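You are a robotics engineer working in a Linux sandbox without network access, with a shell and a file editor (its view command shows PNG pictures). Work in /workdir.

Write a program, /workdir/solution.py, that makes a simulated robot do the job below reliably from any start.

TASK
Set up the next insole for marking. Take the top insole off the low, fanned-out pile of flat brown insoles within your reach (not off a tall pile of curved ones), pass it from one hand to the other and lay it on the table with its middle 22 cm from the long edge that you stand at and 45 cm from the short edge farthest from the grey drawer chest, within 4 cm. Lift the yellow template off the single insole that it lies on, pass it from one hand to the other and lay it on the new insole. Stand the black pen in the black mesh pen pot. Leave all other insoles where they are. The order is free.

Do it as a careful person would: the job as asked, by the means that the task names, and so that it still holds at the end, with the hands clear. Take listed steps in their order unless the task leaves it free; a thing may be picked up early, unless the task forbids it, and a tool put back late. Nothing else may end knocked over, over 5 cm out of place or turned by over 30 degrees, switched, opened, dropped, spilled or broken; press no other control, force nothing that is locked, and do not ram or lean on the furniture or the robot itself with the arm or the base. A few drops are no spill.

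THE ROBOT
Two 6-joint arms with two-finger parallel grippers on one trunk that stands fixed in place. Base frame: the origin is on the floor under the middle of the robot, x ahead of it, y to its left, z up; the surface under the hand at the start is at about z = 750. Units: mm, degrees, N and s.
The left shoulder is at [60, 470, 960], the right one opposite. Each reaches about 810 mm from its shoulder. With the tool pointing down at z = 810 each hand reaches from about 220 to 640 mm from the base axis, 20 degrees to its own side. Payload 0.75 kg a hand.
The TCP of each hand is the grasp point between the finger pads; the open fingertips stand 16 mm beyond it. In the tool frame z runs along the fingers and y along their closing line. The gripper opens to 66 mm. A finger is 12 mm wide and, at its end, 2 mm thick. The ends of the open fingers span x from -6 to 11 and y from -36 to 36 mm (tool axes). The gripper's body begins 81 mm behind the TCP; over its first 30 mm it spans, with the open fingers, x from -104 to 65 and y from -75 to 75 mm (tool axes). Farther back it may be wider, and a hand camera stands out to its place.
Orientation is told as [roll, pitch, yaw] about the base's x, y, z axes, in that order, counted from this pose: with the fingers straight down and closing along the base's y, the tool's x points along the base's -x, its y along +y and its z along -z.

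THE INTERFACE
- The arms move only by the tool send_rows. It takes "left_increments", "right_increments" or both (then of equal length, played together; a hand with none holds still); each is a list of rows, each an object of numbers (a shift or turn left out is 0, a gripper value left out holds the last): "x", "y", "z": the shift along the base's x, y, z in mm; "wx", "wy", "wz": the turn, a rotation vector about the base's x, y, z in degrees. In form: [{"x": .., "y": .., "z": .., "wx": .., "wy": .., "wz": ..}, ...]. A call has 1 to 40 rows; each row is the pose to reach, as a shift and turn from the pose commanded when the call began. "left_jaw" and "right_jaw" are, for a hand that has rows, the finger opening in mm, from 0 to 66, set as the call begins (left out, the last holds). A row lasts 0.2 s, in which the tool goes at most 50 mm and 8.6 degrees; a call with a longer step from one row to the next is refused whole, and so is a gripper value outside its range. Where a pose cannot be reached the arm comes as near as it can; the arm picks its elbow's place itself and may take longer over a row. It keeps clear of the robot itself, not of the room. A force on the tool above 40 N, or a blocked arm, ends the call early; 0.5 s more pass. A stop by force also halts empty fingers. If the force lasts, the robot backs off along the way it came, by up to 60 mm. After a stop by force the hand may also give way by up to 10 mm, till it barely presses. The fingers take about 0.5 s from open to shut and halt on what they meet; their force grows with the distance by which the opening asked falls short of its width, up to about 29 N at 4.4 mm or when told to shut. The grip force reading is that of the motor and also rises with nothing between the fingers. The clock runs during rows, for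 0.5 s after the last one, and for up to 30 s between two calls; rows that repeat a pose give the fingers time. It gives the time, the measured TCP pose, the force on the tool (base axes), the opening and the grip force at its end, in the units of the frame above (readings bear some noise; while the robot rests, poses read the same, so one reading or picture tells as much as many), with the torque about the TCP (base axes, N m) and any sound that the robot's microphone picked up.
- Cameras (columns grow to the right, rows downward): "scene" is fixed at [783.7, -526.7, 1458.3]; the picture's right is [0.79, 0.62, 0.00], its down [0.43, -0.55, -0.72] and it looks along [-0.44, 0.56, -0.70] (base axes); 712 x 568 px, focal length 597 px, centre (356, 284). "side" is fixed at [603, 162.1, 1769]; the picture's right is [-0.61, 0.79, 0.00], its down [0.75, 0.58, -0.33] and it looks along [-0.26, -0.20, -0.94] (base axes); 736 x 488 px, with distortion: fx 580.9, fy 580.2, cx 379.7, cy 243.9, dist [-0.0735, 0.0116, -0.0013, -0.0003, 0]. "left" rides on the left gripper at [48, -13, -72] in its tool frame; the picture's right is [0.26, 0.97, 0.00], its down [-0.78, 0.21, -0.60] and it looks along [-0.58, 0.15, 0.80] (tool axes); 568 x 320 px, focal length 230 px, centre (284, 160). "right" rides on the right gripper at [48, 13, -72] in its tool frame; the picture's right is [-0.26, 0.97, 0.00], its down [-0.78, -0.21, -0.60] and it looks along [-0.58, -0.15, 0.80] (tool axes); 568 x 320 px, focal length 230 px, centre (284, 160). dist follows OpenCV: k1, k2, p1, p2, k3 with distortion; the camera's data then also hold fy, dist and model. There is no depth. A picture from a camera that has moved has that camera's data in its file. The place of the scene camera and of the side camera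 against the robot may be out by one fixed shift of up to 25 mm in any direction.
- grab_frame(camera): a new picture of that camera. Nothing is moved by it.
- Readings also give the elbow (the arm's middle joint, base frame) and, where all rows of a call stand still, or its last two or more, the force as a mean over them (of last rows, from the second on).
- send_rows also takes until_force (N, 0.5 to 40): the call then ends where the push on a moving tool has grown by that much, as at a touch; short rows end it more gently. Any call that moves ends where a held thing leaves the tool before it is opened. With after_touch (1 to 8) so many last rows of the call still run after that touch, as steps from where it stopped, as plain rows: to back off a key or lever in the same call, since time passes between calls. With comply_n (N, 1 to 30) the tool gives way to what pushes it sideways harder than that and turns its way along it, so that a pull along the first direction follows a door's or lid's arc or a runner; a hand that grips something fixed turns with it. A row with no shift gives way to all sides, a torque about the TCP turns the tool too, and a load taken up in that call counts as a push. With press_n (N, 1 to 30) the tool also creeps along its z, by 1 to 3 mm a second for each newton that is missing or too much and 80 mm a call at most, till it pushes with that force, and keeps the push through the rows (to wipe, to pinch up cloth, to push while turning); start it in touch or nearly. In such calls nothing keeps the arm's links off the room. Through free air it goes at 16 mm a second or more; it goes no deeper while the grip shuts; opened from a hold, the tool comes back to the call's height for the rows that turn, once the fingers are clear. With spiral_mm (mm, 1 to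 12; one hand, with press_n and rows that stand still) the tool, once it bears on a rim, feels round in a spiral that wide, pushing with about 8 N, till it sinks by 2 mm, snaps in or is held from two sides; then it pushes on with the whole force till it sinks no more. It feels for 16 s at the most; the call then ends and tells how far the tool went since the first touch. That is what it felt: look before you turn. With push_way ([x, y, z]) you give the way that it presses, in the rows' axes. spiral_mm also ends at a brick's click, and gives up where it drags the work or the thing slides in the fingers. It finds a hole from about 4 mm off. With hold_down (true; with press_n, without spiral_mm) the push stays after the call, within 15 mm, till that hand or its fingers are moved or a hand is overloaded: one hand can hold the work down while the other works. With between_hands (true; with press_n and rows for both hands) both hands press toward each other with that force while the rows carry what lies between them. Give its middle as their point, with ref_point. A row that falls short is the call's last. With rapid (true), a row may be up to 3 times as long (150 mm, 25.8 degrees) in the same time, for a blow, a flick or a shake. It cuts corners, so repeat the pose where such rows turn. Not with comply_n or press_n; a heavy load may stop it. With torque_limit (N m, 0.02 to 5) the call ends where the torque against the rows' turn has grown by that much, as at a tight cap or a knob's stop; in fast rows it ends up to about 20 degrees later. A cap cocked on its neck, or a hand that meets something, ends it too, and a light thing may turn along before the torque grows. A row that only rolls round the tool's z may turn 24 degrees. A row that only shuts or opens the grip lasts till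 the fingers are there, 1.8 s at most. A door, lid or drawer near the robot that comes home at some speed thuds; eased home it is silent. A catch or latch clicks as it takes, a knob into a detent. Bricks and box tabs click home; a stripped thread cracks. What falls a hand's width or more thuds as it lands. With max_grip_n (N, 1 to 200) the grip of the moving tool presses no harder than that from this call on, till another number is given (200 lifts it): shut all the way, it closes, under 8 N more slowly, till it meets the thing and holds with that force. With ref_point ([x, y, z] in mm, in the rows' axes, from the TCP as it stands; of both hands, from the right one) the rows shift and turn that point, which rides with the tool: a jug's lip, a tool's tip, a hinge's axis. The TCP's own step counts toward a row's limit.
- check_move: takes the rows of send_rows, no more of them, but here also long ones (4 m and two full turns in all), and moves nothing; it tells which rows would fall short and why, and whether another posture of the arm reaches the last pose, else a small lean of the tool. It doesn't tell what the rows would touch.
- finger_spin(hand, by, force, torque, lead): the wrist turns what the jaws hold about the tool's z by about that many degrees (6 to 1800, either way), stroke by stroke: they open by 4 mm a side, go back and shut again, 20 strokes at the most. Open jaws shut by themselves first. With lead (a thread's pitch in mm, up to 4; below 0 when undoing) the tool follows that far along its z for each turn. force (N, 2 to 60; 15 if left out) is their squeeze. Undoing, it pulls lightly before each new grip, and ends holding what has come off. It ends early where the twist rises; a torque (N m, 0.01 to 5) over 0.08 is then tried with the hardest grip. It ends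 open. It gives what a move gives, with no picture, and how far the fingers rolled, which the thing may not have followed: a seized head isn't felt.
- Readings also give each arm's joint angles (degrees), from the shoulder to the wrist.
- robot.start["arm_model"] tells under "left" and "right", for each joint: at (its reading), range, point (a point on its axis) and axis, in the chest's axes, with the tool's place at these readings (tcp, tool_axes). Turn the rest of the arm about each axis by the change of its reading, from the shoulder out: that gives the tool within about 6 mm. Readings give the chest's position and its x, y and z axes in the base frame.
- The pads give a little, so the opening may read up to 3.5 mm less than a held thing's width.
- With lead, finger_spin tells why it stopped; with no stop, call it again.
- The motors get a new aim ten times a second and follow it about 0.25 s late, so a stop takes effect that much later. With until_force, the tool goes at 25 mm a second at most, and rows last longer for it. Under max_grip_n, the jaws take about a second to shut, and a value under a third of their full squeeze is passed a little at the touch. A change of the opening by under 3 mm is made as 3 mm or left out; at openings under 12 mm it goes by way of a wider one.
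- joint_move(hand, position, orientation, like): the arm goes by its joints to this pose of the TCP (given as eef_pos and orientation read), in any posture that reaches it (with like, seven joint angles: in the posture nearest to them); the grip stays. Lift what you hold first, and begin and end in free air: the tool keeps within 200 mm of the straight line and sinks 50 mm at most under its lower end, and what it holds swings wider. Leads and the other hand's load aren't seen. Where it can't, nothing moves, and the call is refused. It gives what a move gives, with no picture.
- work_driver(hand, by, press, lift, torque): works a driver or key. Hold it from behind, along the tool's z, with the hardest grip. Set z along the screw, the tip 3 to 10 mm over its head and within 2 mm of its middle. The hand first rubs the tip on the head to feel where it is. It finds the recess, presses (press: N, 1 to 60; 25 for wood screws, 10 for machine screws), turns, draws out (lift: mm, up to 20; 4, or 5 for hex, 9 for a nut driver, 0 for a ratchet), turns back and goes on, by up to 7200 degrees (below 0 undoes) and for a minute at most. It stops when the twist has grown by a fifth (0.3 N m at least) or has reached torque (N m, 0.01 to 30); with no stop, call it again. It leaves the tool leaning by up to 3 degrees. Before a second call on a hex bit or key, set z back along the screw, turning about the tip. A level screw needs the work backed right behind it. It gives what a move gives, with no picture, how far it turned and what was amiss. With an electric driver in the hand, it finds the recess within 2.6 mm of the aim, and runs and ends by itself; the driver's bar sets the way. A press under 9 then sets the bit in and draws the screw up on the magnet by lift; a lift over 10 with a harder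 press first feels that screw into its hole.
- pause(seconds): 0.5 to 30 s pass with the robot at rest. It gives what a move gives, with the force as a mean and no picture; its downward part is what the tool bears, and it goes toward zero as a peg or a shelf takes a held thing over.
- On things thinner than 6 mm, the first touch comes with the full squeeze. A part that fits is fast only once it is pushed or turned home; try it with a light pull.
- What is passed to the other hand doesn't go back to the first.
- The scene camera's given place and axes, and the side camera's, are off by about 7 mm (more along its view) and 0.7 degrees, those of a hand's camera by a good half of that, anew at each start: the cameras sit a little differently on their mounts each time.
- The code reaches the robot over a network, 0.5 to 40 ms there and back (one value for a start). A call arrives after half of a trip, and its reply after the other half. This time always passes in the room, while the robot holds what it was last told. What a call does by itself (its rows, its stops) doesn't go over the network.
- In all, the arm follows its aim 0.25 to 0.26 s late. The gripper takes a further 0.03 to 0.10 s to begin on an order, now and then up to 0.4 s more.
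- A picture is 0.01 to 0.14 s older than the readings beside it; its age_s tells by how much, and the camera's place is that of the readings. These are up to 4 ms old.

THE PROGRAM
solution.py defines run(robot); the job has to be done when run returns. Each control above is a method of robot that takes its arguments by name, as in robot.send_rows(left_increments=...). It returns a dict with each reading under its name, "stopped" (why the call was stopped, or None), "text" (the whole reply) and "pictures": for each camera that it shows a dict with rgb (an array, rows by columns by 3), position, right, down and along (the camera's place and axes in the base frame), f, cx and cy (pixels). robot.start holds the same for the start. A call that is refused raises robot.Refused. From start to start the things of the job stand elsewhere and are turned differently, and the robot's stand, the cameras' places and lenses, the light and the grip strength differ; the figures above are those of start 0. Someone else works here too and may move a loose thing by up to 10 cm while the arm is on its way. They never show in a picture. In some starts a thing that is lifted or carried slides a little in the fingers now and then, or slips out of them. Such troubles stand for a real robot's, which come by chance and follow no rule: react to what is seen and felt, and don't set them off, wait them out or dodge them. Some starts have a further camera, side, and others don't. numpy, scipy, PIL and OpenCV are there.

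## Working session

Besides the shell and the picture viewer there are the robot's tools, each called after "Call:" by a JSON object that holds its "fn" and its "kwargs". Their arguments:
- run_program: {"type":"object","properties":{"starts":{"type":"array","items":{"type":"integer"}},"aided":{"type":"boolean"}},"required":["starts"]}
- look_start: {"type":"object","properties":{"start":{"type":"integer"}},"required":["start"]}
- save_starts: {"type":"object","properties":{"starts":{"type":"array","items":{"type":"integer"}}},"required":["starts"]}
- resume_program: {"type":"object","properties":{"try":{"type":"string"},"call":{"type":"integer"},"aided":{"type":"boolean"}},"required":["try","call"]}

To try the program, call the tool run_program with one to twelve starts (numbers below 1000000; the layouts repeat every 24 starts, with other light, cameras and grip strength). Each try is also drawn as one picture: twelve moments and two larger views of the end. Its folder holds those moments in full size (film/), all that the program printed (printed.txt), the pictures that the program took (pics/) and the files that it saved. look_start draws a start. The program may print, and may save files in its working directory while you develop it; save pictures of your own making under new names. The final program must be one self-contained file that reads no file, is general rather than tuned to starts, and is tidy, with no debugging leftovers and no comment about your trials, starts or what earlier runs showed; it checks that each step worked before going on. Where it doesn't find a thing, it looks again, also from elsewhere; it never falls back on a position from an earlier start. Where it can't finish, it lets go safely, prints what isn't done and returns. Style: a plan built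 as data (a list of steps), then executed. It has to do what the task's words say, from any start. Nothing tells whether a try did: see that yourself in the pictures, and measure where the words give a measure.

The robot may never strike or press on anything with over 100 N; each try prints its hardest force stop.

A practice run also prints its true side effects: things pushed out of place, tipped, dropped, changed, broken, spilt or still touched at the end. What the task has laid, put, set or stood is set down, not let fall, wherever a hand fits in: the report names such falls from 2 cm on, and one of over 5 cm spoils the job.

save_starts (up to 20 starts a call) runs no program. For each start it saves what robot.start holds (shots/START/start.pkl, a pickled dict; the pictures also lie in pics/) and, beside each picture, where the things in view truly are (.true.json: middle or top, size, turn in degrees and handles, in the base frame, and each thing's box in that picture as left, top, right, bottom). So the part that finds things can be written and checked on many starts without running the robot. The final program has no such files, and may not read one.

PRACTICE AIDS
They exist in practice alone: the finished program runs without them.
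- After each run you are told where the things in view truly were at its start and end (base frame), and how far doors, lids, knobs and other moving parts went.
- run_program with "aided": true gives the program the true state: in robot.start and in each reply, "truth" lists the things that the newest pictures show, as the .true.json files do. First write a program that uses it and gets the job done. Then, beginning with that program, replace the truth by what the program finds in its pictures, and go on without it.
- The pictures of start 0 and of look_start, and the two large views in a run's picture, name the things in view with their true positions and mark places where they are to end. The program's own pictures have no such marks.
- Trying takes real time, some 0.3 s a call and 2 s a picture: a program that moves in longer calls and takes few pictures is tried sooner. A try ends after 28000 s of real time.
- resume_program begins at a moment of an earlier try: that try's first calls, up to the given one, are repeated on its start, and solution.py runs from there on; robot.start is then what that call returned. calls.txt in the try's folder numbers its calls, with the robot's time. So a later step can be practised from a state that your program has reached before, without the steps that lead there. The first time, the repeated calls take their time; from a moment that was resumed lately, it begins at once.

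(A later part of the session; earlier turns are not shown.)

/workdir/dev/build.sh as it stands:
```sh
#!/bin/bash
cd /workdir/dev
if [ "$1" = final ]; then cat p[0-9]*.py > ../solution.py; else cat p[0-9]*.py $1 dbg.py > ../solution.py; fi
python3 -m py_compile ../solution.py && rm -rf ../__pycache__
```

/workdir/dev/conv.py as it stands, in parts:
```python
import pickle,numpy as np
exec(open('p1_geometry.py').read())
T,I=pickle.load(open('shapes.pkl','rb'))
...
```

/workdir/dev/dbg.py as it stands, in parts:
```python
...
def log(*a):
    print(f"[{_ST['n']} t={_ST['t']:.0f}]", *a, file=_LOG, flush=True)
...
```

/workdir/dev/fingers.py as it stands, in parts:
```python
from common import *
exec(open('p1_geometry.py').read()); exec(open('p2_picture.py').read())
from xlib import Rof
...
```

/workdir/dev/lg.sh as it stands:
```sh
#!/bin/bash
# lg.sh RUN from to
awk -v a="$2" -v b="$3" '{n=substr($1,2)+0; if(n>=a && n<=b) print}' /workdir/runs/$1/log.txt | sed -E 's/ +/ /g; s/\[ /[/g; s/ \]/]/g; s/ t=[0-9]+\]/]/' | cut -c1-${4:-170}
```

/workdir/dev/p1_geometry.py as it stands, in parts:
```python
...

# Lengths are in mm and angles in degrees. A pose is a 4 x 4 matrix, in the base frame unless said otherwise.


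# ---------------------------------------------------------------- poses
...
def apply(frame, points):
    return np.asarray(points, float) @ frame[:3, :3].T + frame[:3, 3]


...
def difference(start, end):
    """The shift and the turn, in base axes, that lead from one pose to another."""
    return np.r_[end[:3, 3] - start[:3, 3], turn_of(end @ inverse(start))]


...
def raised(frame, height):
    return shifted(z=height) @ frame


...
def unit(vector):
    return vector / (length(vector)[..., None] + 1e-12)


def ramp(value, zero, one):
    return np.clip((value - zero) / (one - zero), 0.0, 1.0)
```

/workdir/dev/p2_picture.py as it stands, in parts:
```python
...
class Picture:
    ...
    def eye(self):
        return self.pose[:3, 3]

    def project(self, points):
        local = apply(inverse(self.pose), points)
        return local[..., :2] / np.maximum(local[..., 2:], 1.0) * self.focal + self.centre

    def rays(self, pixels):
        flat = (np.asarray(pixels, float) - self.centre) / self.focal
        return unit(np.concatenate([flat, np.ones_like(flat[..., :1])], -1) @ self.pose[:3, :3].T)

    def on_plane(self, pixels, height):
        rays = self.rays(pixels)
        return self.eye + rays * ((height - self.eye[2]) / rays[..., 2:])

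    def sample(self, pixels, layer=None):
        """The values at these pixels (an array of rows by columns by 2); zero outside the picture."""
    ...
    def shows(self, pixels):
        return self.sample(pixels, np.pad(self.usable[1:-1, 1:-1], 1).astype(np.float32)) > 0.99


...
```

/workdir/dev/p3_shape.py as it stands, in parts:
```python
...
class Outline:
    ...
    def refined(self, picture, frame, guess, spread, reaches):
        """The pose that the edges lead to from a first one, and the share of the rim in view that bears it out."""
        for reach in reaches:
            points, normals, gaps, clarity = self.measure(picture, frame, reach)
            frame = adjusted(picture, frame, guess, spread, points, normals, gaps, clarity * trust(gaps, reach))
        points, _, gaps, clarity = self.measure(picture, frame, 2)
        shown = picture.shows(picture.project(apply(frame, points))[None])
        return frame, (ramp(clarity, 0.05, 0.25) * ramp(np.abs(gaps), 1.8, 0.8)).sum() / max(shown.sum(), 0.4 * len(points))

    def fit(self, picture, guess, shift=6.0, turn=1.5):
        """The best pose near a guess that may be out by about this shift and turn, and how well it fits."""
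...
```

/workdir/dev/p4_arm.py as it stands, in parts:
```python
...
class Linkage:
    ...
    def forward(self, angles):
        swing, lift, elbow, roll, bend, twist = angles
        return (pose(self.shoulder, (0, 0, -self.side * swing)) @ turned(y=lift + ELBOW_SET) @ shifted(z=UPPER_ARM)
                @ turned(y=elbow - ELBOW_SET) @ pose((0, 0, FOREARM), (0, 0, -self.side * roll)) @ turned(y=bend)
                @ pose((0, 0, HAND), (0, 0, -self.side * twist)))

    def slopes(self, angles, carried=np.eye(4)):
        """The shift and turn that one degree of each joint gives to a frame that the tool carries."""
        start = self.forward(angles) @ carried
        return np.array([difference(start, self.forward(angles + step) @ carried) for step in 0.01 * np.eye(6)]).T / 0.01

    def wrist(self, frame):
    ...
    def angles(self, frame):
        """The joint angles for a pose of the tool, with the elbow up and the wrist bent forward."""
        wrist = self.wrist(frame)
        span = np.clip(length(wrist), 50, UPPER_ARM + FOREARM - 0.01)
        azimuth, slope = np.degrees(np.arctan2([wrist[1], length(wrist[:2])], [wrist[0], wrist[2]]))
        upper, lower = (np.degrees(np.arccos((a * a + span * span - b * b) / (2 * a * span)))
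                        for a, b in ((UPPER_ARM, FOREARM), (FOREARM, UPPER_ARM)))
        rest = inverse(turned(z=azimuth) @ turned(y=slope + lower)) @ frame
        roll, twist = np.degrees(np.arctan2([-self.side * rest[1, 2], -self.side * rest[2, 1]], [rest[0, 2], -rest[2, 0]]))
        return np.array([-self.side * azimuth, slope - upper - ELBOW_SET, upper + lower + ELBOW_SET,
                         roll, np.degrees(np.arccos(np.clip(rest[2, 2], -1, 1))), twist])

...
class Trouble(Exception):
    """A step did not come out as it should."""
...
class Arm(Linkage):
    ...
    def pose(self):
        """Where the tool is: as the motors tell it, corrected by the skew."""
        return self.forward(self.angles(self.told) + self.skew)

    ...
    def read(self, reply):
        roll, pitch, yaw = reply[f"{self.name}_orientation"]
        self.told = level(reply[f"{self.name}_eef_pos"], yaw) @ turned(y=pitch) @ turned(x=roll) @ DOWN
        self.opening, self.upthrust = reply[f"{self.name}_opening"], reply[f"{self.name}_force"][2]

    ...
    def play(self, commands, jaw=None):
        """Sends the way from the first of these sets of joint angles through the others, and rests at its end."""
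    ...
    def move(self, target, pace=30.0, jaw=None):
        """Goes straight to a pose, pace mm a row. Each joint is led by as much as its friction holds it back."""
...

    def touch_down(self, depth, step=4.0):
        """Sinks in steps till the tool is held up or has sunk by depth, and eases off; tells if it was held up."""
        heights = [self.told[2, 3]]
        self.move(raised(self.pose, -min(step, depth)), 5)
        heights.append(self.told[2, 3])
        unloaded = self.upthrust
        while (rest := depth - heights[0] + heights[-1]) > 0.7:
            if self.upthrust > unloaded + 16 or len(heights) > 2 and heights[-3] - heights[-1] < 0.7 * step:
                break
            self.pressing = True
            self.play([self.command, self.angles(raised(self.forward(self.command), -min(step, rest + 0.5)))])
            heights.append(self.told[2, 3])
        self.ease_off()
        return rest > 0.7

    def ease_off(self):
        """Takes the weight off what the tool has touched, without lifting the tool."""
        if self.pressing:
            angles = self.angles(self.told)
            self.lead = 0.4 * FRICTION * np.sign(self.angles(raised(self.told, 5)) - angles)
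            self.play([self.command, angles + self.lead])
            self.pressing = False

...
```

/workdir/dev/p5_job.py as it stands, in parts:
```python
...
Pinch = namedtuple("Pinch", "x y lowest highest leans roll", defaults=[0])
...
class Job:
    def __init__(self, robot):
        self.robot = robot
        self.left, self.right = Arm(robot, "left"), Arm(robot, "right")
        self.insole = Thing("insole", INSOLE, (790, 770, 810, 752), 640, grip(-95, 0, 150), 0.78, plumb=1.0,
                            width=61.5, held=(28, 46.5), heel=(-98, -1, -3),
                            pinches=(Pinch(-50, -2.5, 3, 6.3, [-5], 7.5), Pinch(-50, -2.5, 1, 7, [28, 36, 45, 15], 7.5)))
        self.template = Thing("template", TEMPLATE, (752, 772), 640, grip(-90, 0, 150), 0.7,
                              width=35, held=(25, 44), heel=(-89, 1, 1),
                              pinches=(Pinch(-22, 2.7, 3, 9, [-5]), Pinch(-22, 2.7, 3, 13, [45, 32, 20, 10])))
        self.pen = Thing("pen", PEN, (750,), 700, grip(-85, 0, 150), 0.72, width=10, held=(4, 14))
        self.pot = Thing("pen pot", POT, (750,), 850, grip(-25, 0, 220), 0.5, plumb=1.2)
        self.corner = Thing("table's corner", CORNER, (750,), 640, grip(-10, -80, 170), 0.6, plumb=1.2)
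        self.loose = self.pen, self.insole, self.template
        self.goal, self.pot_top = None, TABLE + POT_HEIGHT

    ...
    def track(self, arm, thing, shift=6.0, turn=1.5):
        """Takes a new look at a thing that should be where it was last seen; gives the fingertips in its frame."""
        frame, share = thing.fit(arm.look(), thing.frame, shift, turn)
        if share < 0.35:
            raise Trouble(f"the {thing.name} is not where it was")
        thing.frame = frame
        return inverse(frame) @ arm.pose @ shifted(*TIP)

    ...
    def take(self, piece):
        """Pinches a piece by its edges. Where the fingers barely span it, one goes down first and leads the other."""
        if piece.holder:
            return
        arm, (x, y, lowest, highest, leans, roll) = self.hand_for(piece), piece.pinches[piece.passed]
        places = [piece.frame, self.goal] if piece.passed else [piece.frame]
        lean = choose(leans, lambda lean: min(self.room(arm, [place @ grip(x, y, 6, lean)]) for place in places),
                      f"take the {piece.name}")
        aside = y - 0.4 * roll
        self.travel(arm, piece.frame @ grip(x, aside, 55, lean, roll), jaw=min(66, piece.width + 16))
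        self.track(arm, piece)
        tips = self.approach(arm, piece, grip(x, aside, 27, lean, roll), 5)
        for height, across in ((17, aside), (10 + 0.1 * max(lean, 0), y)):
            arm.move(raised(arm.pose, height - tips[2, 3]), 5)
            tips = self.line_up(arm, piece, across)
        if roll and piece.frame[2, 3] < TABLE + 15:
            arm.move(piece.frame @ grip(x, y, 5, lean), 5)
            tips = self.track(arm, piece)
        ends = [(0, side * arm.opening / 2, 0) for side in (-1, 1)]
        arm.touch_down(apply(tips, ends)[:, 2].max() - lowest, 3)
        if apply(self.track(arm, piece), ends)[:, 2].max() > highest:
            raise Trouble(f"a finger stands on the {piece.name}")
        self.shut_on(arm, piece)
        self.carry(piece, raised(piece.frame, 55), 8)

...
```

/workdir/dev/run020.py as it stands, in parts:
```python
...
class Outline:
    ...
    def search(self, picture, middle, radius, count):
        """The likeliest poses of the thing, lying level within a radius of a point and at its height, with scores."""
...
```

Call:
{"fn": "run_program", "kwargs": {"starts": [13,14,15,16,19,22], "aided": true}}

```text
start 13: the program ran to its end; ended at 331 s after 216 calls; force stops 1, the hardest at 40 N; side effects: none; picture: runs/028_start13/film.png
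truly, at the start (base frame, mm): right insole middle [410.0, 261.0, 796.0], turned 0.0 degrees; table marking spot top [500.0, -20.0, 750.0], turned -90.0 degrees; left marking template middle [315.0, 125.0, 759.0], turned -5.0 degrees; pen middle [324.0, -92.0, 755.0], turned -63.0 degrees; pen pot middle [490.0, -174.0, 799.0], turned -145.0 degrees; left insole middle [351.0, 147.0, 755.0], turned -3.0 degrees; left insole middle [410.0, 264.0, 790.0], turned 0.0 degrees; left insole middle [410.0, 269.0, 784.0], turned 0.0 degrees; left insole middle [410.0, 276.0, 778.0], turned 0.0 degrees; left insole middle [410.0, 283.0, 773.0], turned 0.0 degrees; left insole middle [410.0, 290.0, 767.0], turned 0.0 degrees; left insole middle [410.0, 297.0, 761.0], turned 0.0 degrees; left insole middle [410.0, 304.0, 756.0], turned 0.0 degrees; wedge insole middle [687.0, 12.0, 812.0], turned -102.0 degrees; wedge insole middle [700.0, 9.0, 835.0], turned -103.0 degrees; wedge insole middle [694.0, 14.0, 820.0], turned -101.0 degrees
truly, at the end (base frame, mm): right insole middle [407.0, -331.0, 756.0], turned -19.0 degrees; table marking spot top [500.0, -20.0, 750.0], turned -90.0 degrees; left marking template middle [315.0, 125.0, 759.0], turned -5.0 degrees; pen middle [497.0, -176.0, 816.0], turned -2.0 degrees; pen pot middle [490.0, -174.0, 799.0], turned -145.0 degrees; left insole middle [410.0, 266.0, 790.0], turned -1.0 degrees; left insole middle [410.0, 270.0, 784.0], turned 0.0 degrees; left insole middle [410.0, 277.0, 779.0], turned 0.0 degrees; left insole middle [410.0, 283.0, 773.0], turned 0.0 degrees; left insole middle [410.0, 290.0, 767.0], turned 0.0 degrees; left insole middle [410.0, 297.0, 761.0], turned 0.0 degrees; left insole middle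 [410.0, 304.0, 756.0], turned 0.0 degrees; left insole middle [351.0, 147.0, 755.0], turned -3.0 degrees
MODE ('B', 20.0, -50.0, -20.0)
Trying to lay the insole on the marking place: there is no way to lay the insole down
Trying to lay the insole on the marking place: there is no way to lay the insole down
Trying to lay the insole on the marking place: there is no way to lay the insole down
Trying to lay the insole on the marking place: there is no way to lay the insole down
Trying to lay the insole on the marking place: the right arm was stopped: stopped in row 3 (right hand): the force on the tool passed its limit at 40 N (the readings are from after the stop); the commanded pose is now the measured one
Trying to lay the insole on the marking place: there is no way to lay the insole down
Not done: lay the insole on the marking place; lay the template on the insole
calls 216 pics 52 t 331.5

start 14: the program ran to its end; ended at 457 s after 312 calls; force stops 0; side effects: none; picture: runs/028_start14/film.png
truly, at the start (base frame, mm): right insole middle [560.0, 261.0, 796.0], turned 0.0 degrees; table marking spot top [650.0, -20.0, 750.0], turned -90.0 degrees; left marking template middle [465.0, 125.0, 759.0], turned -5.0 degrees; pen middle [474.0, -92.0, 755.0], turned -63.0 degrees; pen pot middle [597.0, -224.0, 799.0], turned -122.0 degrees
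truly, at the end (base frame, mm): right insole middle [618.0, -40.0, 756.0], turned 8.0 degrees; table marking spot top [650.0, -20.0, 750.0], turned -90.0 degrees; left marking template middle [612.0, -36.0, 760.0], turned 8.0 degrees; pen middle [605.0, -223.0, 815.0], turned -6.0 degrees; pen pot middle [597.0, -224.0, 799.0], turned -122.0 degrees; left insole middle [501.0, 140.0, 755.0], turned -1.0 degrees; left insole middle [560.0, 266.0, 790.0], turned -1.0 degrees; left insole middle [560.0, 270.0, 784.0], turned 0.0 degrees; left insole middle [560.0, 277.0, 779.0], turned 0.0 degrees; wedge insole middle [826.0, 18.0, 790.0], turned -100.0 degrees; left insole middle [560.0, 283.0, 773.0], turned 0.0 degrees; wedge insole middle [837.0, 12.0, 812.0], turned -102.0 degrees; left insole middle [560.0, 290.0, 767.0], turned 0.0 degrees; paper slip middle [825.0, -110.0, 751.0], its own corners [[788.0, -85.0, 750.0], [788.0, -135.0, 750.0], [862.0, -135.0, 750.0], [862.0, -85.0, 750.0]], 100% lying open; left insole middle [560.0, 297.0, 761.0], turned 0.0 degrees; wedge insole middle [833.0, 19.0, 797.0], turned -101.0 degrees
truly, parts that move: tally counter count key slides from 0 (shut) to 4 (open) mm: -0 at the start, -0 to -0 on the way, -0 at the end; tally counter clear key slides from 0 (shut) to 4 (open) mm: -0 at the start, -0 to -0 on the way, -0 at the end
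MODE ('C', -30.0, -20.0, 15.0)
Trying to lay the insole on the marking place: the left arm was stopped: stopped in row 9 (left hand): the held thing left the tool; the commanded pose is now the measured one
Trying to lay the template on the insole: the insole has been moved, with the template on it
All done.
calls 312 pics 92 t 456.1

start 15: the program ran to its end; ended at 403 s after 269 calls; force stops 0; side effects: none; picture: runs/028_start15/film.png
truly, at the start (base frame, mm): right insole middle [560.0, 261.0, 796.0], turned 0.0 degrees; table marking spot top [650.0, -20.0, 750.0], turned -90.0 degrees; left marking template middle [465.0, 125.0, 759.0], turned -5.0 degrees; pen middle [474.0, -92.0, 755.0], turned -63.0 degrees; pen pot middle [620.0, -240.0, 799.0], turned 108.0 degrees
truly, at the end (base frame, mm): right insole middle [619.0, -53.0, 756.0], turned 10.0 degrees; table marking spot top [650.0, -20.0, 750.0], turned -90.0 degrees; left marking template middle [625.0, -51.0, 761.0], turned 9.0 degrees; pen middle [480.0, -89.0, 755.0], turned -66.0 degrees; pen pot middle [620.0, -240.0, 799.0], turned 108.0 degrees; left insole middle [502.0, 138.0, 755.0], turned -2.0 degrees; left insole middle [560.0, 267.0, 790.0], turned -1.0 degrees; left insole middle [560.0, 270.0, 784.0], turned 0.0 degrees; left insole middle [560.0, 277.0, 779.0], turned 0.0 degrees; wedge insole middle [826.0, 18.0, 790.0], turned -100.0 degrees; paper slip middle [825.0, -110.0, 751.0], its own corners [[788.0, -85.0, 750.0], [788.0, -135.0, 750.0], [862.0, -135.0, 750.0], [862.0, -85.0, 750.0]], 100% lying open; left insole middle [560.0, 284.0, 773.0], turned 0.0 degrees; wedge insole middle [837.0, 12.0, 812.0], turned -102.0 degrees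; left insole middle [560.0, 290.0, 767.0], turned 0.0 degrees; wedge insole middle [833.0, 19.0, 797.0], turned -101.0 degrees; left insole middle [560.0, 297.0, 761.0], turned 0.0 degrees
MODE ('K', 0.0, 0.0, 0.0)
Trying to stand the pen in the pot: injected: no pot
Trying to stand the pen in the pot: injected: no pot
Trying to stand the pen in the pot: injected: no pot
Trying to stand the pen in the pot: injected: no pot
Trying to stand the pen in the pot: injected: no pot
Trying to stand the pen in the pot: injected: no pot
Not done: stand the pen in the pot
calls 269 pics 70 t 402.7

start 16: the program ran to its end; ended at 312 s after 217 calls; force stops 0; side effects: none; picture: runs/028_start16/film.png
truly, at the start (base frame, mm): right insole middle [460.0, 261.0, 796.0], turned 0.0 degrees; table marking spot top [550.0, -20.0, 750.0], turned -90.0 degrees; left marking template middle [365.0, 125.0, 759.0], turned -5.0 degrees; pen middle [374.0, -92.0, 755.0], turned -63.0 degrees; pen pot middle [537.0, -261.0, 799.0], turned 174.0 degrees; left insole middle [401.0, 147.0, 755.0], turned -3.0 degrees; left insole middle [460.0, 264.0, 790.0], turned 0.0 degrees; left insole middle [460.0, 269.0, 784.0], turned 0.0 degrees; left insole middle [460.0, 276.0, 778.0], turned 0.0 degrees; left insole middle [460.0, 283.0, 773.0], turned 0.0 degrees; left insole middle [460.0, 290.0, 767.0], turned 0.0 degrees; left insole middle [460.0, 297.0, 761.0], turned 0.0 degrees; left insole middle [460.0, 304.0, 756.0], turned 0.0 degrees
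truly, at the end (base frame, mm): right insole middle [518.0, -37.0, 756.0], turned 11.0 degrees; table marking spot top [550.0, -20.0, 750.0], turned -90.0 degrees; left marking template middle [521.0, -33.0, 760.0], turned 10.0 degrees; pen middle [544.0, -263.0, 816.0], turned -24.0 degrees; pen pot middle [537.0, -261.0, 799.0], turned 174.0 degrees; left insole middle [401.0, 141.0, 755.0], turned -1.0 degrees; left insole middle [461.0, 270.0, 790.0], turned 0.0 degrees; left insole middle [461.0, 270.0, 784.0], turned 0.0 degrees; left insole middle [461.0, 277.0, 779.0], turned 0.0 degrees; left insole middle [461.0, 284.0, 773.0], turned 0.0 degrees; left insole middle [461.0, 291.0, 767.0], turned 0.0 degrees; left insole middle [461.0, 298.0, 761.0], turned 0.0 degrees; left insole middle [461.0, 305.0, 756.0], turned 0.0 degrees; wedge insole middle [726.0, 18.0, 790.0], turned -100.0 degrees; wedge insole middle [737.0, 12.0, 812.0], turned -102.0 degrees; wedge insole middle [733.0, 19.0, 797.0], turned -101.0 degrees
MODE ('L', 0.0, 0.0, 0.0)
Trying to lay the insole on the marking place: injected: no hand-over
Trying to lay the insole on the marking place: injected: no hand-over
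All done.
calls 217 pics 62 t 311.0

start 19: the program ran to its end; ended at 383 s after 269 calls; force stops 0; side effects: none; picture: runs/028_start19/film.png
truly, at the start (base frame, mm): right insole middle [560.0, 211.0, 796.0], turned 0.0 degrees; table marking spot top [650.0, -70.0, 750.0], turned -90.0 degrees; left marking template middle [465.0, 75.0, 759.0], turned -5.0 degrees; pen middle [474.0, -142.0, 755.0], turned -63.0 degrees; pen pot middle [662.0, -287.0, 799.0], turned 73.0 degrees; left insole middle [501.0, 97.0, 755.0], turned -3.0 degrees; left insole middle [560.0, 214.0, 790.0], turned 0.0 degrees; left insole middle [560.0, 219.0, 784.0], turned 0.0 degrees; left insole middle [560.0, 226.0, 778.0], turned 0.0 degrees; left insole middle [560.0, 233.0, 773.0], turned 0.0 degrees; left insole middle [560.0, 240.0, 767.0], turned 0.0 degrees; left insole middle [560.0, 247.0, 761.0], turned 0.0 degrees; left insole middle [560.0, 254.0, 756.0], turned 0.0 degrees
truly, at the end (base frame, mm): right insole middle [619.0, -102.0, 756.0], turned 8.0 degrees; table marking spot top [650.0, -70.0, 750.0], turned -90.0 degrees; left marking template middle [620.0, -100.0, 760.0], turned 8.0 degrees; pen middle [670.0, -288.0, 816.0], turned -5.0 degrees; pen pot middle [662.0, -287.0, 799.0], turned 73.0 degrees; left insole middle [505.0, 87.0, 755.0], turned -1.0 degrees; wedge insole middle [826.0, -32.0, 790.0], turned -100.0 degrees; wedge insole middle [837.0, -38.0, 812.0], turned -102.0 degrees; wedge insole middle [833.0, -31.0, 797.0], turned -101.0 degrees; wedge insole middle [822.0, -21.0, 774.0], turned -98.0 degrees; paper slip middle [825.0, -160.0, 751.0], its own corners [[788.0, -135.0, 750.0], [788.0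, -185.0, 750.0], [862.0, -185.0, 750.0], [862.0, -135.0, 750.0]], 100% lying open; wedge insole middle [844.0, -36.0, 820.0], turned -101.0 degrees; wedge insole middle [850.0, -41.0, 835.0], turned -103.0 degrees; wedge insole middle [830.0, -29.0, 782.0], turned -96.0 degrees; wedge insole middle [840.0, -34.0, 805.0], turned -98.0 degrees; wedge insole middle [819.0, -20.0, 759.0], turned -97.0 degrees
MODE ('M', 0.0, 0.0, 0.0)
Trying to lay the insole on the marking place: a finger stands on the insole
Trying to lay the template on the insole: injected: no hand-over
Trying to lay the template on the insole: injected: no hand-over
Trying to lay the template on the insole: a finger stands on the template
All done.
calls 269 pics 79 t 382.4

start 22: the program ran to its end; ended at 357 s after 246 calls; force stops 0; side effects: none; picture: runs/028_start22/film.png
truly, at the start (base frame, mm): right insole middle [410.0, 261.0, 796.0], turned 0.0 degrees; table marking spot top [500.0, -20.0, 750.0], turned -90.0 degrees; left marking template middle [315.0, 125.0, 759.0], turned -5.0 degrees; pen middle [324.0, -92.0, 755.0], turned -63.0 degrees; pen pot middle [538.0, -237.0, 799.0], turned -45.0 degrees; left insole middle [351.0, 147.0, 755.0], turned -3.0 degrees; left insole middle [410.0, 264.0, 790.0], turned 0.0 degrees; left insole middle [410.0, 269.0, 784.0], turned 0.0 degrees; left insole middle [410.0, 276.0, 778.0], turned 0.0 degrees; left insole middle [410.0, 283.0, 773.0], turned 0.0 degrees; left insole middle [410.0, 290.0, 767.0], turned 0.0 degrees; left insole middle [410.0, 297.0, 761.0], turned 0.0 degrees; left insole middle [410.0, 304.0, 756.0], turned 0.0 degrees
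truly, at the end (base frame, mm): right insole middle [476.0, -48.0, 756.0], turned 5.0 degrees; table marking spot top [500.0, -20.0, 750.0], turned -90.0 degrees; left marking template middle [475.0, -45.0, 760.0], turned 4.0 degrees; pen middle [545.0, -240.0, 815.0], turned -15.0 degrees; pen pot middle [538.0, -237.0, 799.0], turned -45.0 degrees; left insole middle [351.0, 141.0, 755.0], turned -1.0 degrees; left insole middle [409.0, 267.0, 790.0], turned -1.0 degrees; left insole middle [410.0, 270.0, 784.0], turned 0.0 degrees; left insole middle [410.0, 277.0, 779.0], turned 0.0 degrees; left insole middle [410.0, 283.0, 773.0], turned 0.0 degrees; left insole middle [410.0, 290.0, 767.0], turned 0.0 degrees; left insole middle [410.0, 297.0, 761.0], turned 0.0 degrees; left insole middle [410.0, 304.0, 756.0], turned 0.0 degrees; wedge insole middle [676.0, 18.0, 790.0], turned -100.0 degrees; wedge insole middle [687.0, 12.0, 812.0], turned -102.0 degrees; wedge insole middle [683.0, 19.0, 797.0], turned -101.0 degrees
truly, parts that move: tally counter count key slides from 0 (shut) to 4 (open) mm: -0 at the start, -0 to -0 on the way, -0 at the end; tally counter clear key slides from 0 (shut) to 4 (open) mm: -0 at the start, -0 to -0 on the way, -0 at the end
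MODE ('B', -30.0, -40.0, 15.0)
Trying to lay the template on the insole: the insole is not where it was laid
All done.
calls 246 pics 73 t 356.6
```

```bash
cd /workdir/dev && for s in 13 19 22; do echo start $s; grep -h "touch_down\|!! stopped\|== let_go\|TROUBLE a fin\|== take" ../runs/028_start$s/log.txt | sed -E 's/ +/ /g; s/\[ /[/g; s/ t=[0-9]+\]/]/' | awk '/==/{p=$3" "$4; next} {print p, $0}' | cut -c1-200; done;  n=$(grep "!! stopped" ../runs/028_start13/log.txt | head -1 | sed -E 's/\[([0-9]+).*/\1/'); ./lg.sh 028_start13 $((n-6)) $((n)) 170 | grep -v "fit\|TEXT"
```

```text
start 13
take_pen  [22] touch_down 3.9 True [349.2 -140.4 769.6 14.9 -10.4 113.4] steps 3.8/6 5.1/10 5.2/19 3.9/-4
let_go pen [37] touch_down 11.3 True [488.7 -176.8 881.8 -95.5 3.2 148.6] steps 2.9/5 6.5/6 11.0/6 11.1/9 11.3/10 11.3/-7
take insole [70] touch_down 11.7 False [363.8 254.4 805.5 7. 5.9 -0. ] steps 2.4/6 5.3/6 7.3/6 11.2/6 12.1/7 11.7/-5
let_go insole [109] touch_down 11.3 True [328.2 -260.5 769.3 -17.8 -42.8 -43.4] steps 4.0/7 8.2/6 11.5/9 11.8/17 12.0/27 11.3/-5
take insole [132] touch_down 2.8 True [359.7 -290.2 768.8 -13.2 -34.1 -42.7] steps 2.7/9 2.9/13 3.1/18 2.8/-9
let_go insole [154] !! stopped stopped in row 3 (right hand): the force on the tool passed its limit at 40 N (the readings are from after the stop); the commanded pose is now the measured one
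let_go insole [167] touch_down 15.5 True [347. -317.5 768.9 -5.6 -36.2 -19.8] steps 3.9/7 7.4/6 10.7/7 15.3/7 16.1/23 15.5/-11
take insole [188] touch_down 1.9 True [350. -317.3 768.8 -5.6 -35.4 -18.3] steps 2.2/13 2.3/19 2.4/27 1.9/-8
let_go insole [206] touch_down 17.6 True [348.9 -316.5 768.2 -6.2 -36.8 -19.4] steps 3.6/7 7.7/7 11.6/7 15.2/7 17.4/13 17.9/26 17.6/-11
start 19
take_pen  [22] touch_down 4.2 True [497.9 -191.5 768.6 15.2 -9.5 115.3] steps 4.4/5 4.4/12 4.5/16 4.2/-4
let_go pen [36] touch_down 9.9 True [659. -298.9 882.5 -85.7 17.7 134.4] steps 4.3/6 8.4/5 9.8/7 9.9/8 9.9/-4
take insole [71] touch_down 8.7 False [517.2 204.6 809. 7. 5.4 0.3] steps 2.6/4 3.9/5 5.0/5 6.0/7 11.1/7 8.7/-3
take insole [72] TROUBLE a finger stands on the insole
take insole [97] touch_down 9.5 False [517.2 204.7 805.1 7.3 5.2 0.9] steps 1.9/5 4.3/5 6.4/6 8.3/6 9.8/7 9.5/-4
let_go insole [127] touch_down 2.6 True [526. -113.9 769.6 1.3 -46.3 6.2] steps 2.6/9 2.5/12 2.6/0
take template [154] touch_down 3.4 True [447.1 73.4 775. 2.5 3.3 -4.5] steps 2.5/5 4.1/5 4.7/6 5.6/9 3.4/-4
let_go template [186] touch_down 22.4 True [445.8 73.7 774.8 2.4 2.3 -4.1] steps 3.8/4 8.3/4 12.5/5 17.8/4 20.9/5 22.8/6 24.2/7 24.9/13 22.4/-2
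take template [203] touch_down -4.2 True [450.9 68.4 781. 1.9 3.6 -4.9] steps 2.0/5 3.3/8 4.0/10 -4.2/0
take template [204] TROUBLE a finger stands on the template
take template [228] touch_down 4.2 True [445.5 71.5 773.3 2.6 3.7 -5.1] steps 0.9/4 3.5/6 4.5/8 4.8/9 4.2/-4
let_go template [260] touch_down 7.0 True [523.7 -111.2 776.2 2.6 -44.8 7.3] steps 4.5/7 6.5/9 7.0/11 7.0/-3
start 22
take_pen  [22] touch_down 6.6 True [348.9 -139.6 768.7 16.2 -9.7 119.6] steps 4.2/6 6.6/8 6.7/18 6.6/-4
let_go pen [37] touch_down 14.0 True [537.1 -244.2 881.4 -90.6 10.6 142.4] steps 3.4/5 7.0/5 11.4/4 13.5/8 13.9/10 14.0/-8
take insole [69] touch_down 9.4 False [369.5 255.6 807.2 6.8 5.5 0.7] steps 2.5/6 5.3/7 7.9/6 9.4/7 9.4/-3
let_go insole [97] touch_down 0.0 True [351.3 -125.4 771.2 4.2 -48.1 24.5] steps 0.2/19 0.3/24 0.0/-3
take template [122] touch_down 5.0 True [300.9 125.5 775.1 2.4 4.3 -4.1] steps 2.8/5 4.1/8 5.2/12 6.0/15 5.0/-4
let_go template [159] touch_down 15.5 True [458.5 -387.3 769.5 -9.3 -45.3 -22.9] steps 2.9/7 7.1/9 10.5/7 14.4/8 15.6/12 15.6/18 15.5/-8
take insole [184] touch_down 3.3 True [396. -105.9 771.1 5.4 -28.1 23.8] steps 3.2/7 3.3/9 3.2/14 3.3/-7
let_go insole [199] touch_down 10.8 True [422.1 -55.7 771.3 1.8 -29.5 5.7] steps 4.9/5 7.9/5 10.8/7 10.9/11 10.9/18 10.8/-5
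take template [220] touch_down 7.7 True [520.5 -414.1 769. -9.4 -45.1 -21.9] steps 1.9/7 4.1/7 6.7/7 7.9/11 7.8/15 7.7/-9
let_go template [237] touch_down 18.6 True [445.8 -45.8 779.5 2.8 -48.2 6.1] steps 4.3/5 7.7/6 12.3/7 16.6/6 18.3/6 19.3/7 18.6/-5
[148] r move 38 -> [348.5 -316.1 788.3 -5.5 -36.2 -19.4] err [-2.2 -2.6 -3.2 -0.7 0.5 0.3] F [-5.9, -5.7, 7.7] op 38.5
[148] == let_go insole 
[149] r move 4 -> [346.2 -318.7 781.1 -6.3 -35.8 -18.8] err [-0.2 0.3 0.4 0.1 0. 0.1] F [-4.7, -4.3, 7.2] op 38.5
[154] !! stopped stopped in row 3 (right hand): the force on the tool passed its limit at 40 N (the readings are from after the stop); the commanded pose is now the measu
[154] TROUBLE the right arm was stopped: stopped in row 3 (right hand): the force on the tool passed its limit at 40 N (the readings are from after the stop); the command
[154] == recover
```

```bash
cd /workdir/dev && python3 - <<'E'
s=open('p4_arm.py').read()
a=s.index('    def touch_down('); b=s.index('    def ease_off(')
s=s[:a]+'''    def touch_down(self, depth, step=4.0):
        """Sinks in steps till the tool is held up or has sunk by depth, and eases off; tells if it was held up."""
        top = self.told[2, 3]
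        self.move(raised(self.pose, -min(step, depth)), 5)
        sunk, unloaded = [0, top - self.told[2, 3]], self.upthrust
        while (rest := depth - sunk[-1]) > 0.7:
            stalled = len(sunk) > 2 and sunk[-1] - sunk[-3] < 0.7 * step
            resisted = sunk[-1] - sunk[-2] < 0.6 * step and self.upthrust > unloaded + 5.5
            if stalled or resisted:
                break
            self.pressing = True
            self.play([self.command, self.angles(raised(self.forward(self.command), -min(step, rest + 0.5)))])
            sunk.append(top - self.told[2, 3])
        self.ease_off()
        return rest > 0.7

'''+s[b:]
open('p4_arm.py','w').write(s)
s=open('p5_job.py').read()
s=s.replace('''        arm.touch_down(apply(tips, ends)[:, 2].max() - lowest, 3)
        if apply(self.track(arm, piece), ends)[:, 2].max() > highest:
            raise Trouble(f"a finger stands on the {piece.name}")
''','''        for _ in range(2):
            arm.touch_down(apply(tips, ends)[:, 2].max() - lowest, 3)
            tips = self.track(arm, piece)
            if apply(tips, ends)[:, 2].max() < highest:
                break
        else:
            raise Trouble(f"a finger stands on the {piece.name}")
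''')
open('p5_job.py','w').write(s)
E
python3 - <<'E'
import glob,re,numpy as np
for r in sorted(glob.glob('/workdir/runs/02[45678]_*')):
    L=open(r+'/log.txt').read().split('\n')
    i=[k for k,l in enumerate(L) if '== let_go pen' in l]
    if not i or 'stand_pen' not in ''.join(L[:i[0]]): continue
    j=max(k for k in range(i[0]) if 'stand_pen' in L[k])
    T=[l for l in L[j:i[0]] if 'truth' in l]
    if not T: continue
    g=lambda n,l:np.array(list(map(float,re.search(n+r'\((-?\d+),(-?\d+),(-?\d+) y(-?\d+) t(-?\d+)',l).groups())))
    try: pen,pot=g('pen',T[-1]),g('pot',T[-1])
    except Exception: print(r[-11:],'?',T[-1][:80],end=' | '); continue
    print(r[-11:],(pen-pot)[:3].astype(int),'tilt',int(pen[4]),end=' | ')
E
```

```text
/024_start0 [ -8   0 147] tilt 79 | /024_start1 [ -8   3 148] tilt 80 | /024_start2 [ -8   2 150] tilt 80 | /024_start3 [ -7   1 151] tilt 80 | /024_start4 [ -2   1 145] tilt 89 | /024_start5 [ -4   3 155] tilt 84 | /024_start6 [ -6  -1 156] tilt 81 | /024_start7 [  1  -2 149] tilt 72 | /024_start8 [ -5   5 147] tilt 80 | /024_start9 [ -6   3 148] tilt 79 | /025_start0 [ -6   1 147] tilt 80 | /025_start1 [ -7   4 150] tilt 80 | /025_start2 [ -7   3 146] tilt 81 | /025_start3 [ -9   1 151] tilt 80 | /025_start4 [ -8   3 146] tilt 80 | /025_start5 [ -3   5 154] tilt 84 | /025_start6 [ -3   0 150] tilt 81 | /025_start7 [-10   4 150] tilt 80 | /025_start9 [ -4   6 148] tilt 79 | /026_start1 [ -4   2 148] tilt 84 | 026_start10 [ -6  -3 151] tilt 85 | 026_start11 [ -7   2 149] tilt 80 | 026_start12 [ -6   2 147] tilt 80 | /026_start2 [ -8   2 147] tilt 80 | /026_start3 [ -7   2 150] tilt 80 | /026_start4 [ -4   2 144] tilt 84 | /026_start6 [ -3  -1 154] tilt 81 | /026_start7 [-12   4 149] tilt 81 | /027_start1 [ -8   3 150] tilt 80 | 027_start11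 [ -6   3 149] tilt 80 | 027_start13 [-11   4 151] tilt 80 | 027_start14 [ -3   3 147] tilt 86 | /027_start2 [ -3   2 146] tilt 84 | /027_start3 [ -8   0 151] tilt 80 | /027_start6 [ -5  -2 154] tilt 81 | /027_start7 [-13   5 146] tilt 79 | 028_start13 [-10   5 150] tilt 80 | 028_start14 [ -9   3 149] tilt 80 | 028_start16 [ -5   9 151] tilt 80 | 028_start19 [-11   2 152] tilt 80 | 028_start22 [ -8   1 150] tilt 81 | 
```

```bash
cd /workdir/dev && python3 - <<'E'
s=open('p1_geometry.py').read()
if not s.startswith('"""'):
    s='''"""Sets up the next insole for marking.

Things are found by fitting their outlines to the pictures: roughly in the fixed cameras, then exactly in the camera
of the hand that is to take them. The left hand picks up the insole and the template and passes each to the right
hand, which lays them on the marking place; the right hand also stands the pen in its pot. The plan is at the end.

Lengths are in mm and angles in degrees. A pose is a 4 x 4 matrix, in the base frame unless said otherwise.
"""
'''+s.replace('''
# Lengths are in mm and angles in degrees. A pose is a 4 x 4 matrix, in the base frame unless said otherwise.
''','')
open('p1_geometry.py','w').write(s)
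E
./build.sh final; awk 'length>120{print FILENAME": "FNR": "length}' p[0-9]*.py; python3 - <<'E'
import ast,re,collections
src=open('/workdir/solution.py').read(); t=ast.parse(src)
names=[n.name for n in ast.walk(t) if isinstance(n,(ast.FunctionDef,ast.ClassDef))]+[x.id for n in t.body if isinstance(n,ast.Assign) for y in n.targets for x in ast.walk(y) if isinstance(x,ast.Name)]
names+=[x.attr for x in ast.walk(t) if isinstance(x,ast.Attribute) and isinstance(x.ctx,ast.Store)]
print([n for n in set(names) if len(re.findall(r'\b'+n+r'\b',src))<2])
for f in ast.walk(t):
    if isinstance(f,ast.FunctionDef):
        st={x.id for x in ast.walk(f) if isinstance(x,ast.Name) and isinstance(x.ctx,ast.Store)}|{a.arg for a in f.args.args}
        ld={x.id for x in ast.walk(f) if isinstance(x,ast.Name) and isinstance(x.ctx,ast.Load)}
        if st-ld-{'_','self'}: print(f.name,st-ld)
print(len(src.split('\n')))
E
sed -n 1,22p ../solution.py
```

```text
p3_shape.py: 101: 124
p4_arm.py: 30: 121
p4_arm.py: 43: 123
p5_job.py: 88: 121
['on_plane']
1266
"""Sets up the next insole for marking.

Things are found by fitting their outlines to the pictures: roughly in the fixed cameras, then exactly in the camera
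of the hand that is to take them. The left hand picks up the insole and the template and passes each to the right
hand, which lays them on the marking place; the right hand also stands the pen in its pot. The plan is at the end.

Lengths are in mm and angles in degrees. A pose is a 4 x 4 matrix, in the base frame unless said otherwise.
"""
import contextlib
import copy
import itertools
from collections import Counter, namedtuple
from dataclasses import dataclass

import cv2
import numpy as np
from scipy import ndimage
from scipy.interpolate import CubicSpline
from scipy.spatial.transform import Rotation


# ---------------------------------------------------------------- poses
```

```bash
cd /workdir/dev && python3 - <<'E'
def sub(f,a,b):
    s=open(f).read(); assert a in s,(f,a); open(f,'w').write(s.replace(a,b))
sub('p2_picture.py','''    def on_plane(self, pixels, height):
        rays = self.rays(pixels)
        return self.eye + rays * ((height - self.eye[2]) / rays[..., 2:])

''','')
sub('p2_picture.py','''    def rays(self, pixels):
        flat = (np.asarray(pixels, float) - self.centre) / self.focal
        return unit(np.concatenate([flat, np.ones_like(flat[..., :1])], -1) @ self.pose[:3, :3].T)

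''','')
sub('p3_shape.py','''        shown = picture.shows(picture.project(apply(frame, points))[None])
        return frame, (ramp(clarity, 0.05, 0.25) * ramp(np.abs(gaps), 1.8, 0.8)).sum() / max(shown.sum(), 0.4 * len(points))
''','''        shown = picture.shows(picture.project(apply(frame, points))[None])
        borne_out = ramp(clarity, 0.05, 0.25) * ramp(np.abs(gaps), 1.8, 0.8)
        return frame, borne_out.sum() / max(shown.sum(), 0.4 * len(points))
''')
sub('p4_arm.py','''        return np.array([difference(start, self.forward(angles + step) @ carried) for step in 0.01 * np.eye(6)]).T / 0.01
''','''        ends = [self.forward(angles + step) @ carried for step in 0.01 * np.eye(6)]
        return np.array([difference(start, end) for end in ends]).T / 0.01
''')
sub('p4_arm.py','''        roll, twist = np.degrees(np.arctan2([-self.side * rest[1, 2], -self.side * rest[2, 1]], [rest[0, 2], -rest[2, 0]]))
''','''        roll, twist = -self.side * np.degrees(np.arctan2([rest[1, 2], rest[2, 1]], [rest[0, 2], -rest[2, 0]]))
''')
sub('p5_job.py','''                            pinches=(Pinch(-50, -2.5, 3, 6.3, [-5], 7.5), Pinch(-50, -2.5, 1, 7, [28, 36, 45, 15], 7.5)))
''','''                            pinches=(Pinch(-50, -2.5, 3, 6.3, [-5], 7.5),
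                                     Pinch(-50, -2.5, 1, 7, [28, 36, 45, 15], 7.5)))
''')
E
grep -n "rays" p[0-9]*.py; ./build.sh ""; awk 'length>120{print FILENAME": "FNR": "length}' p[0-9]*.py; ls /workdir/runs | sed 's/.*start//' | sort -n | uniq | tr '\n' ' '
```

```text
0 1 2 3 4 5 6 7 8 9 10 11 12 13 14 15 16 17 18 19 20 21 22 23 24 25 26 27 28 30 36 37 38 42 43 44 45 
```

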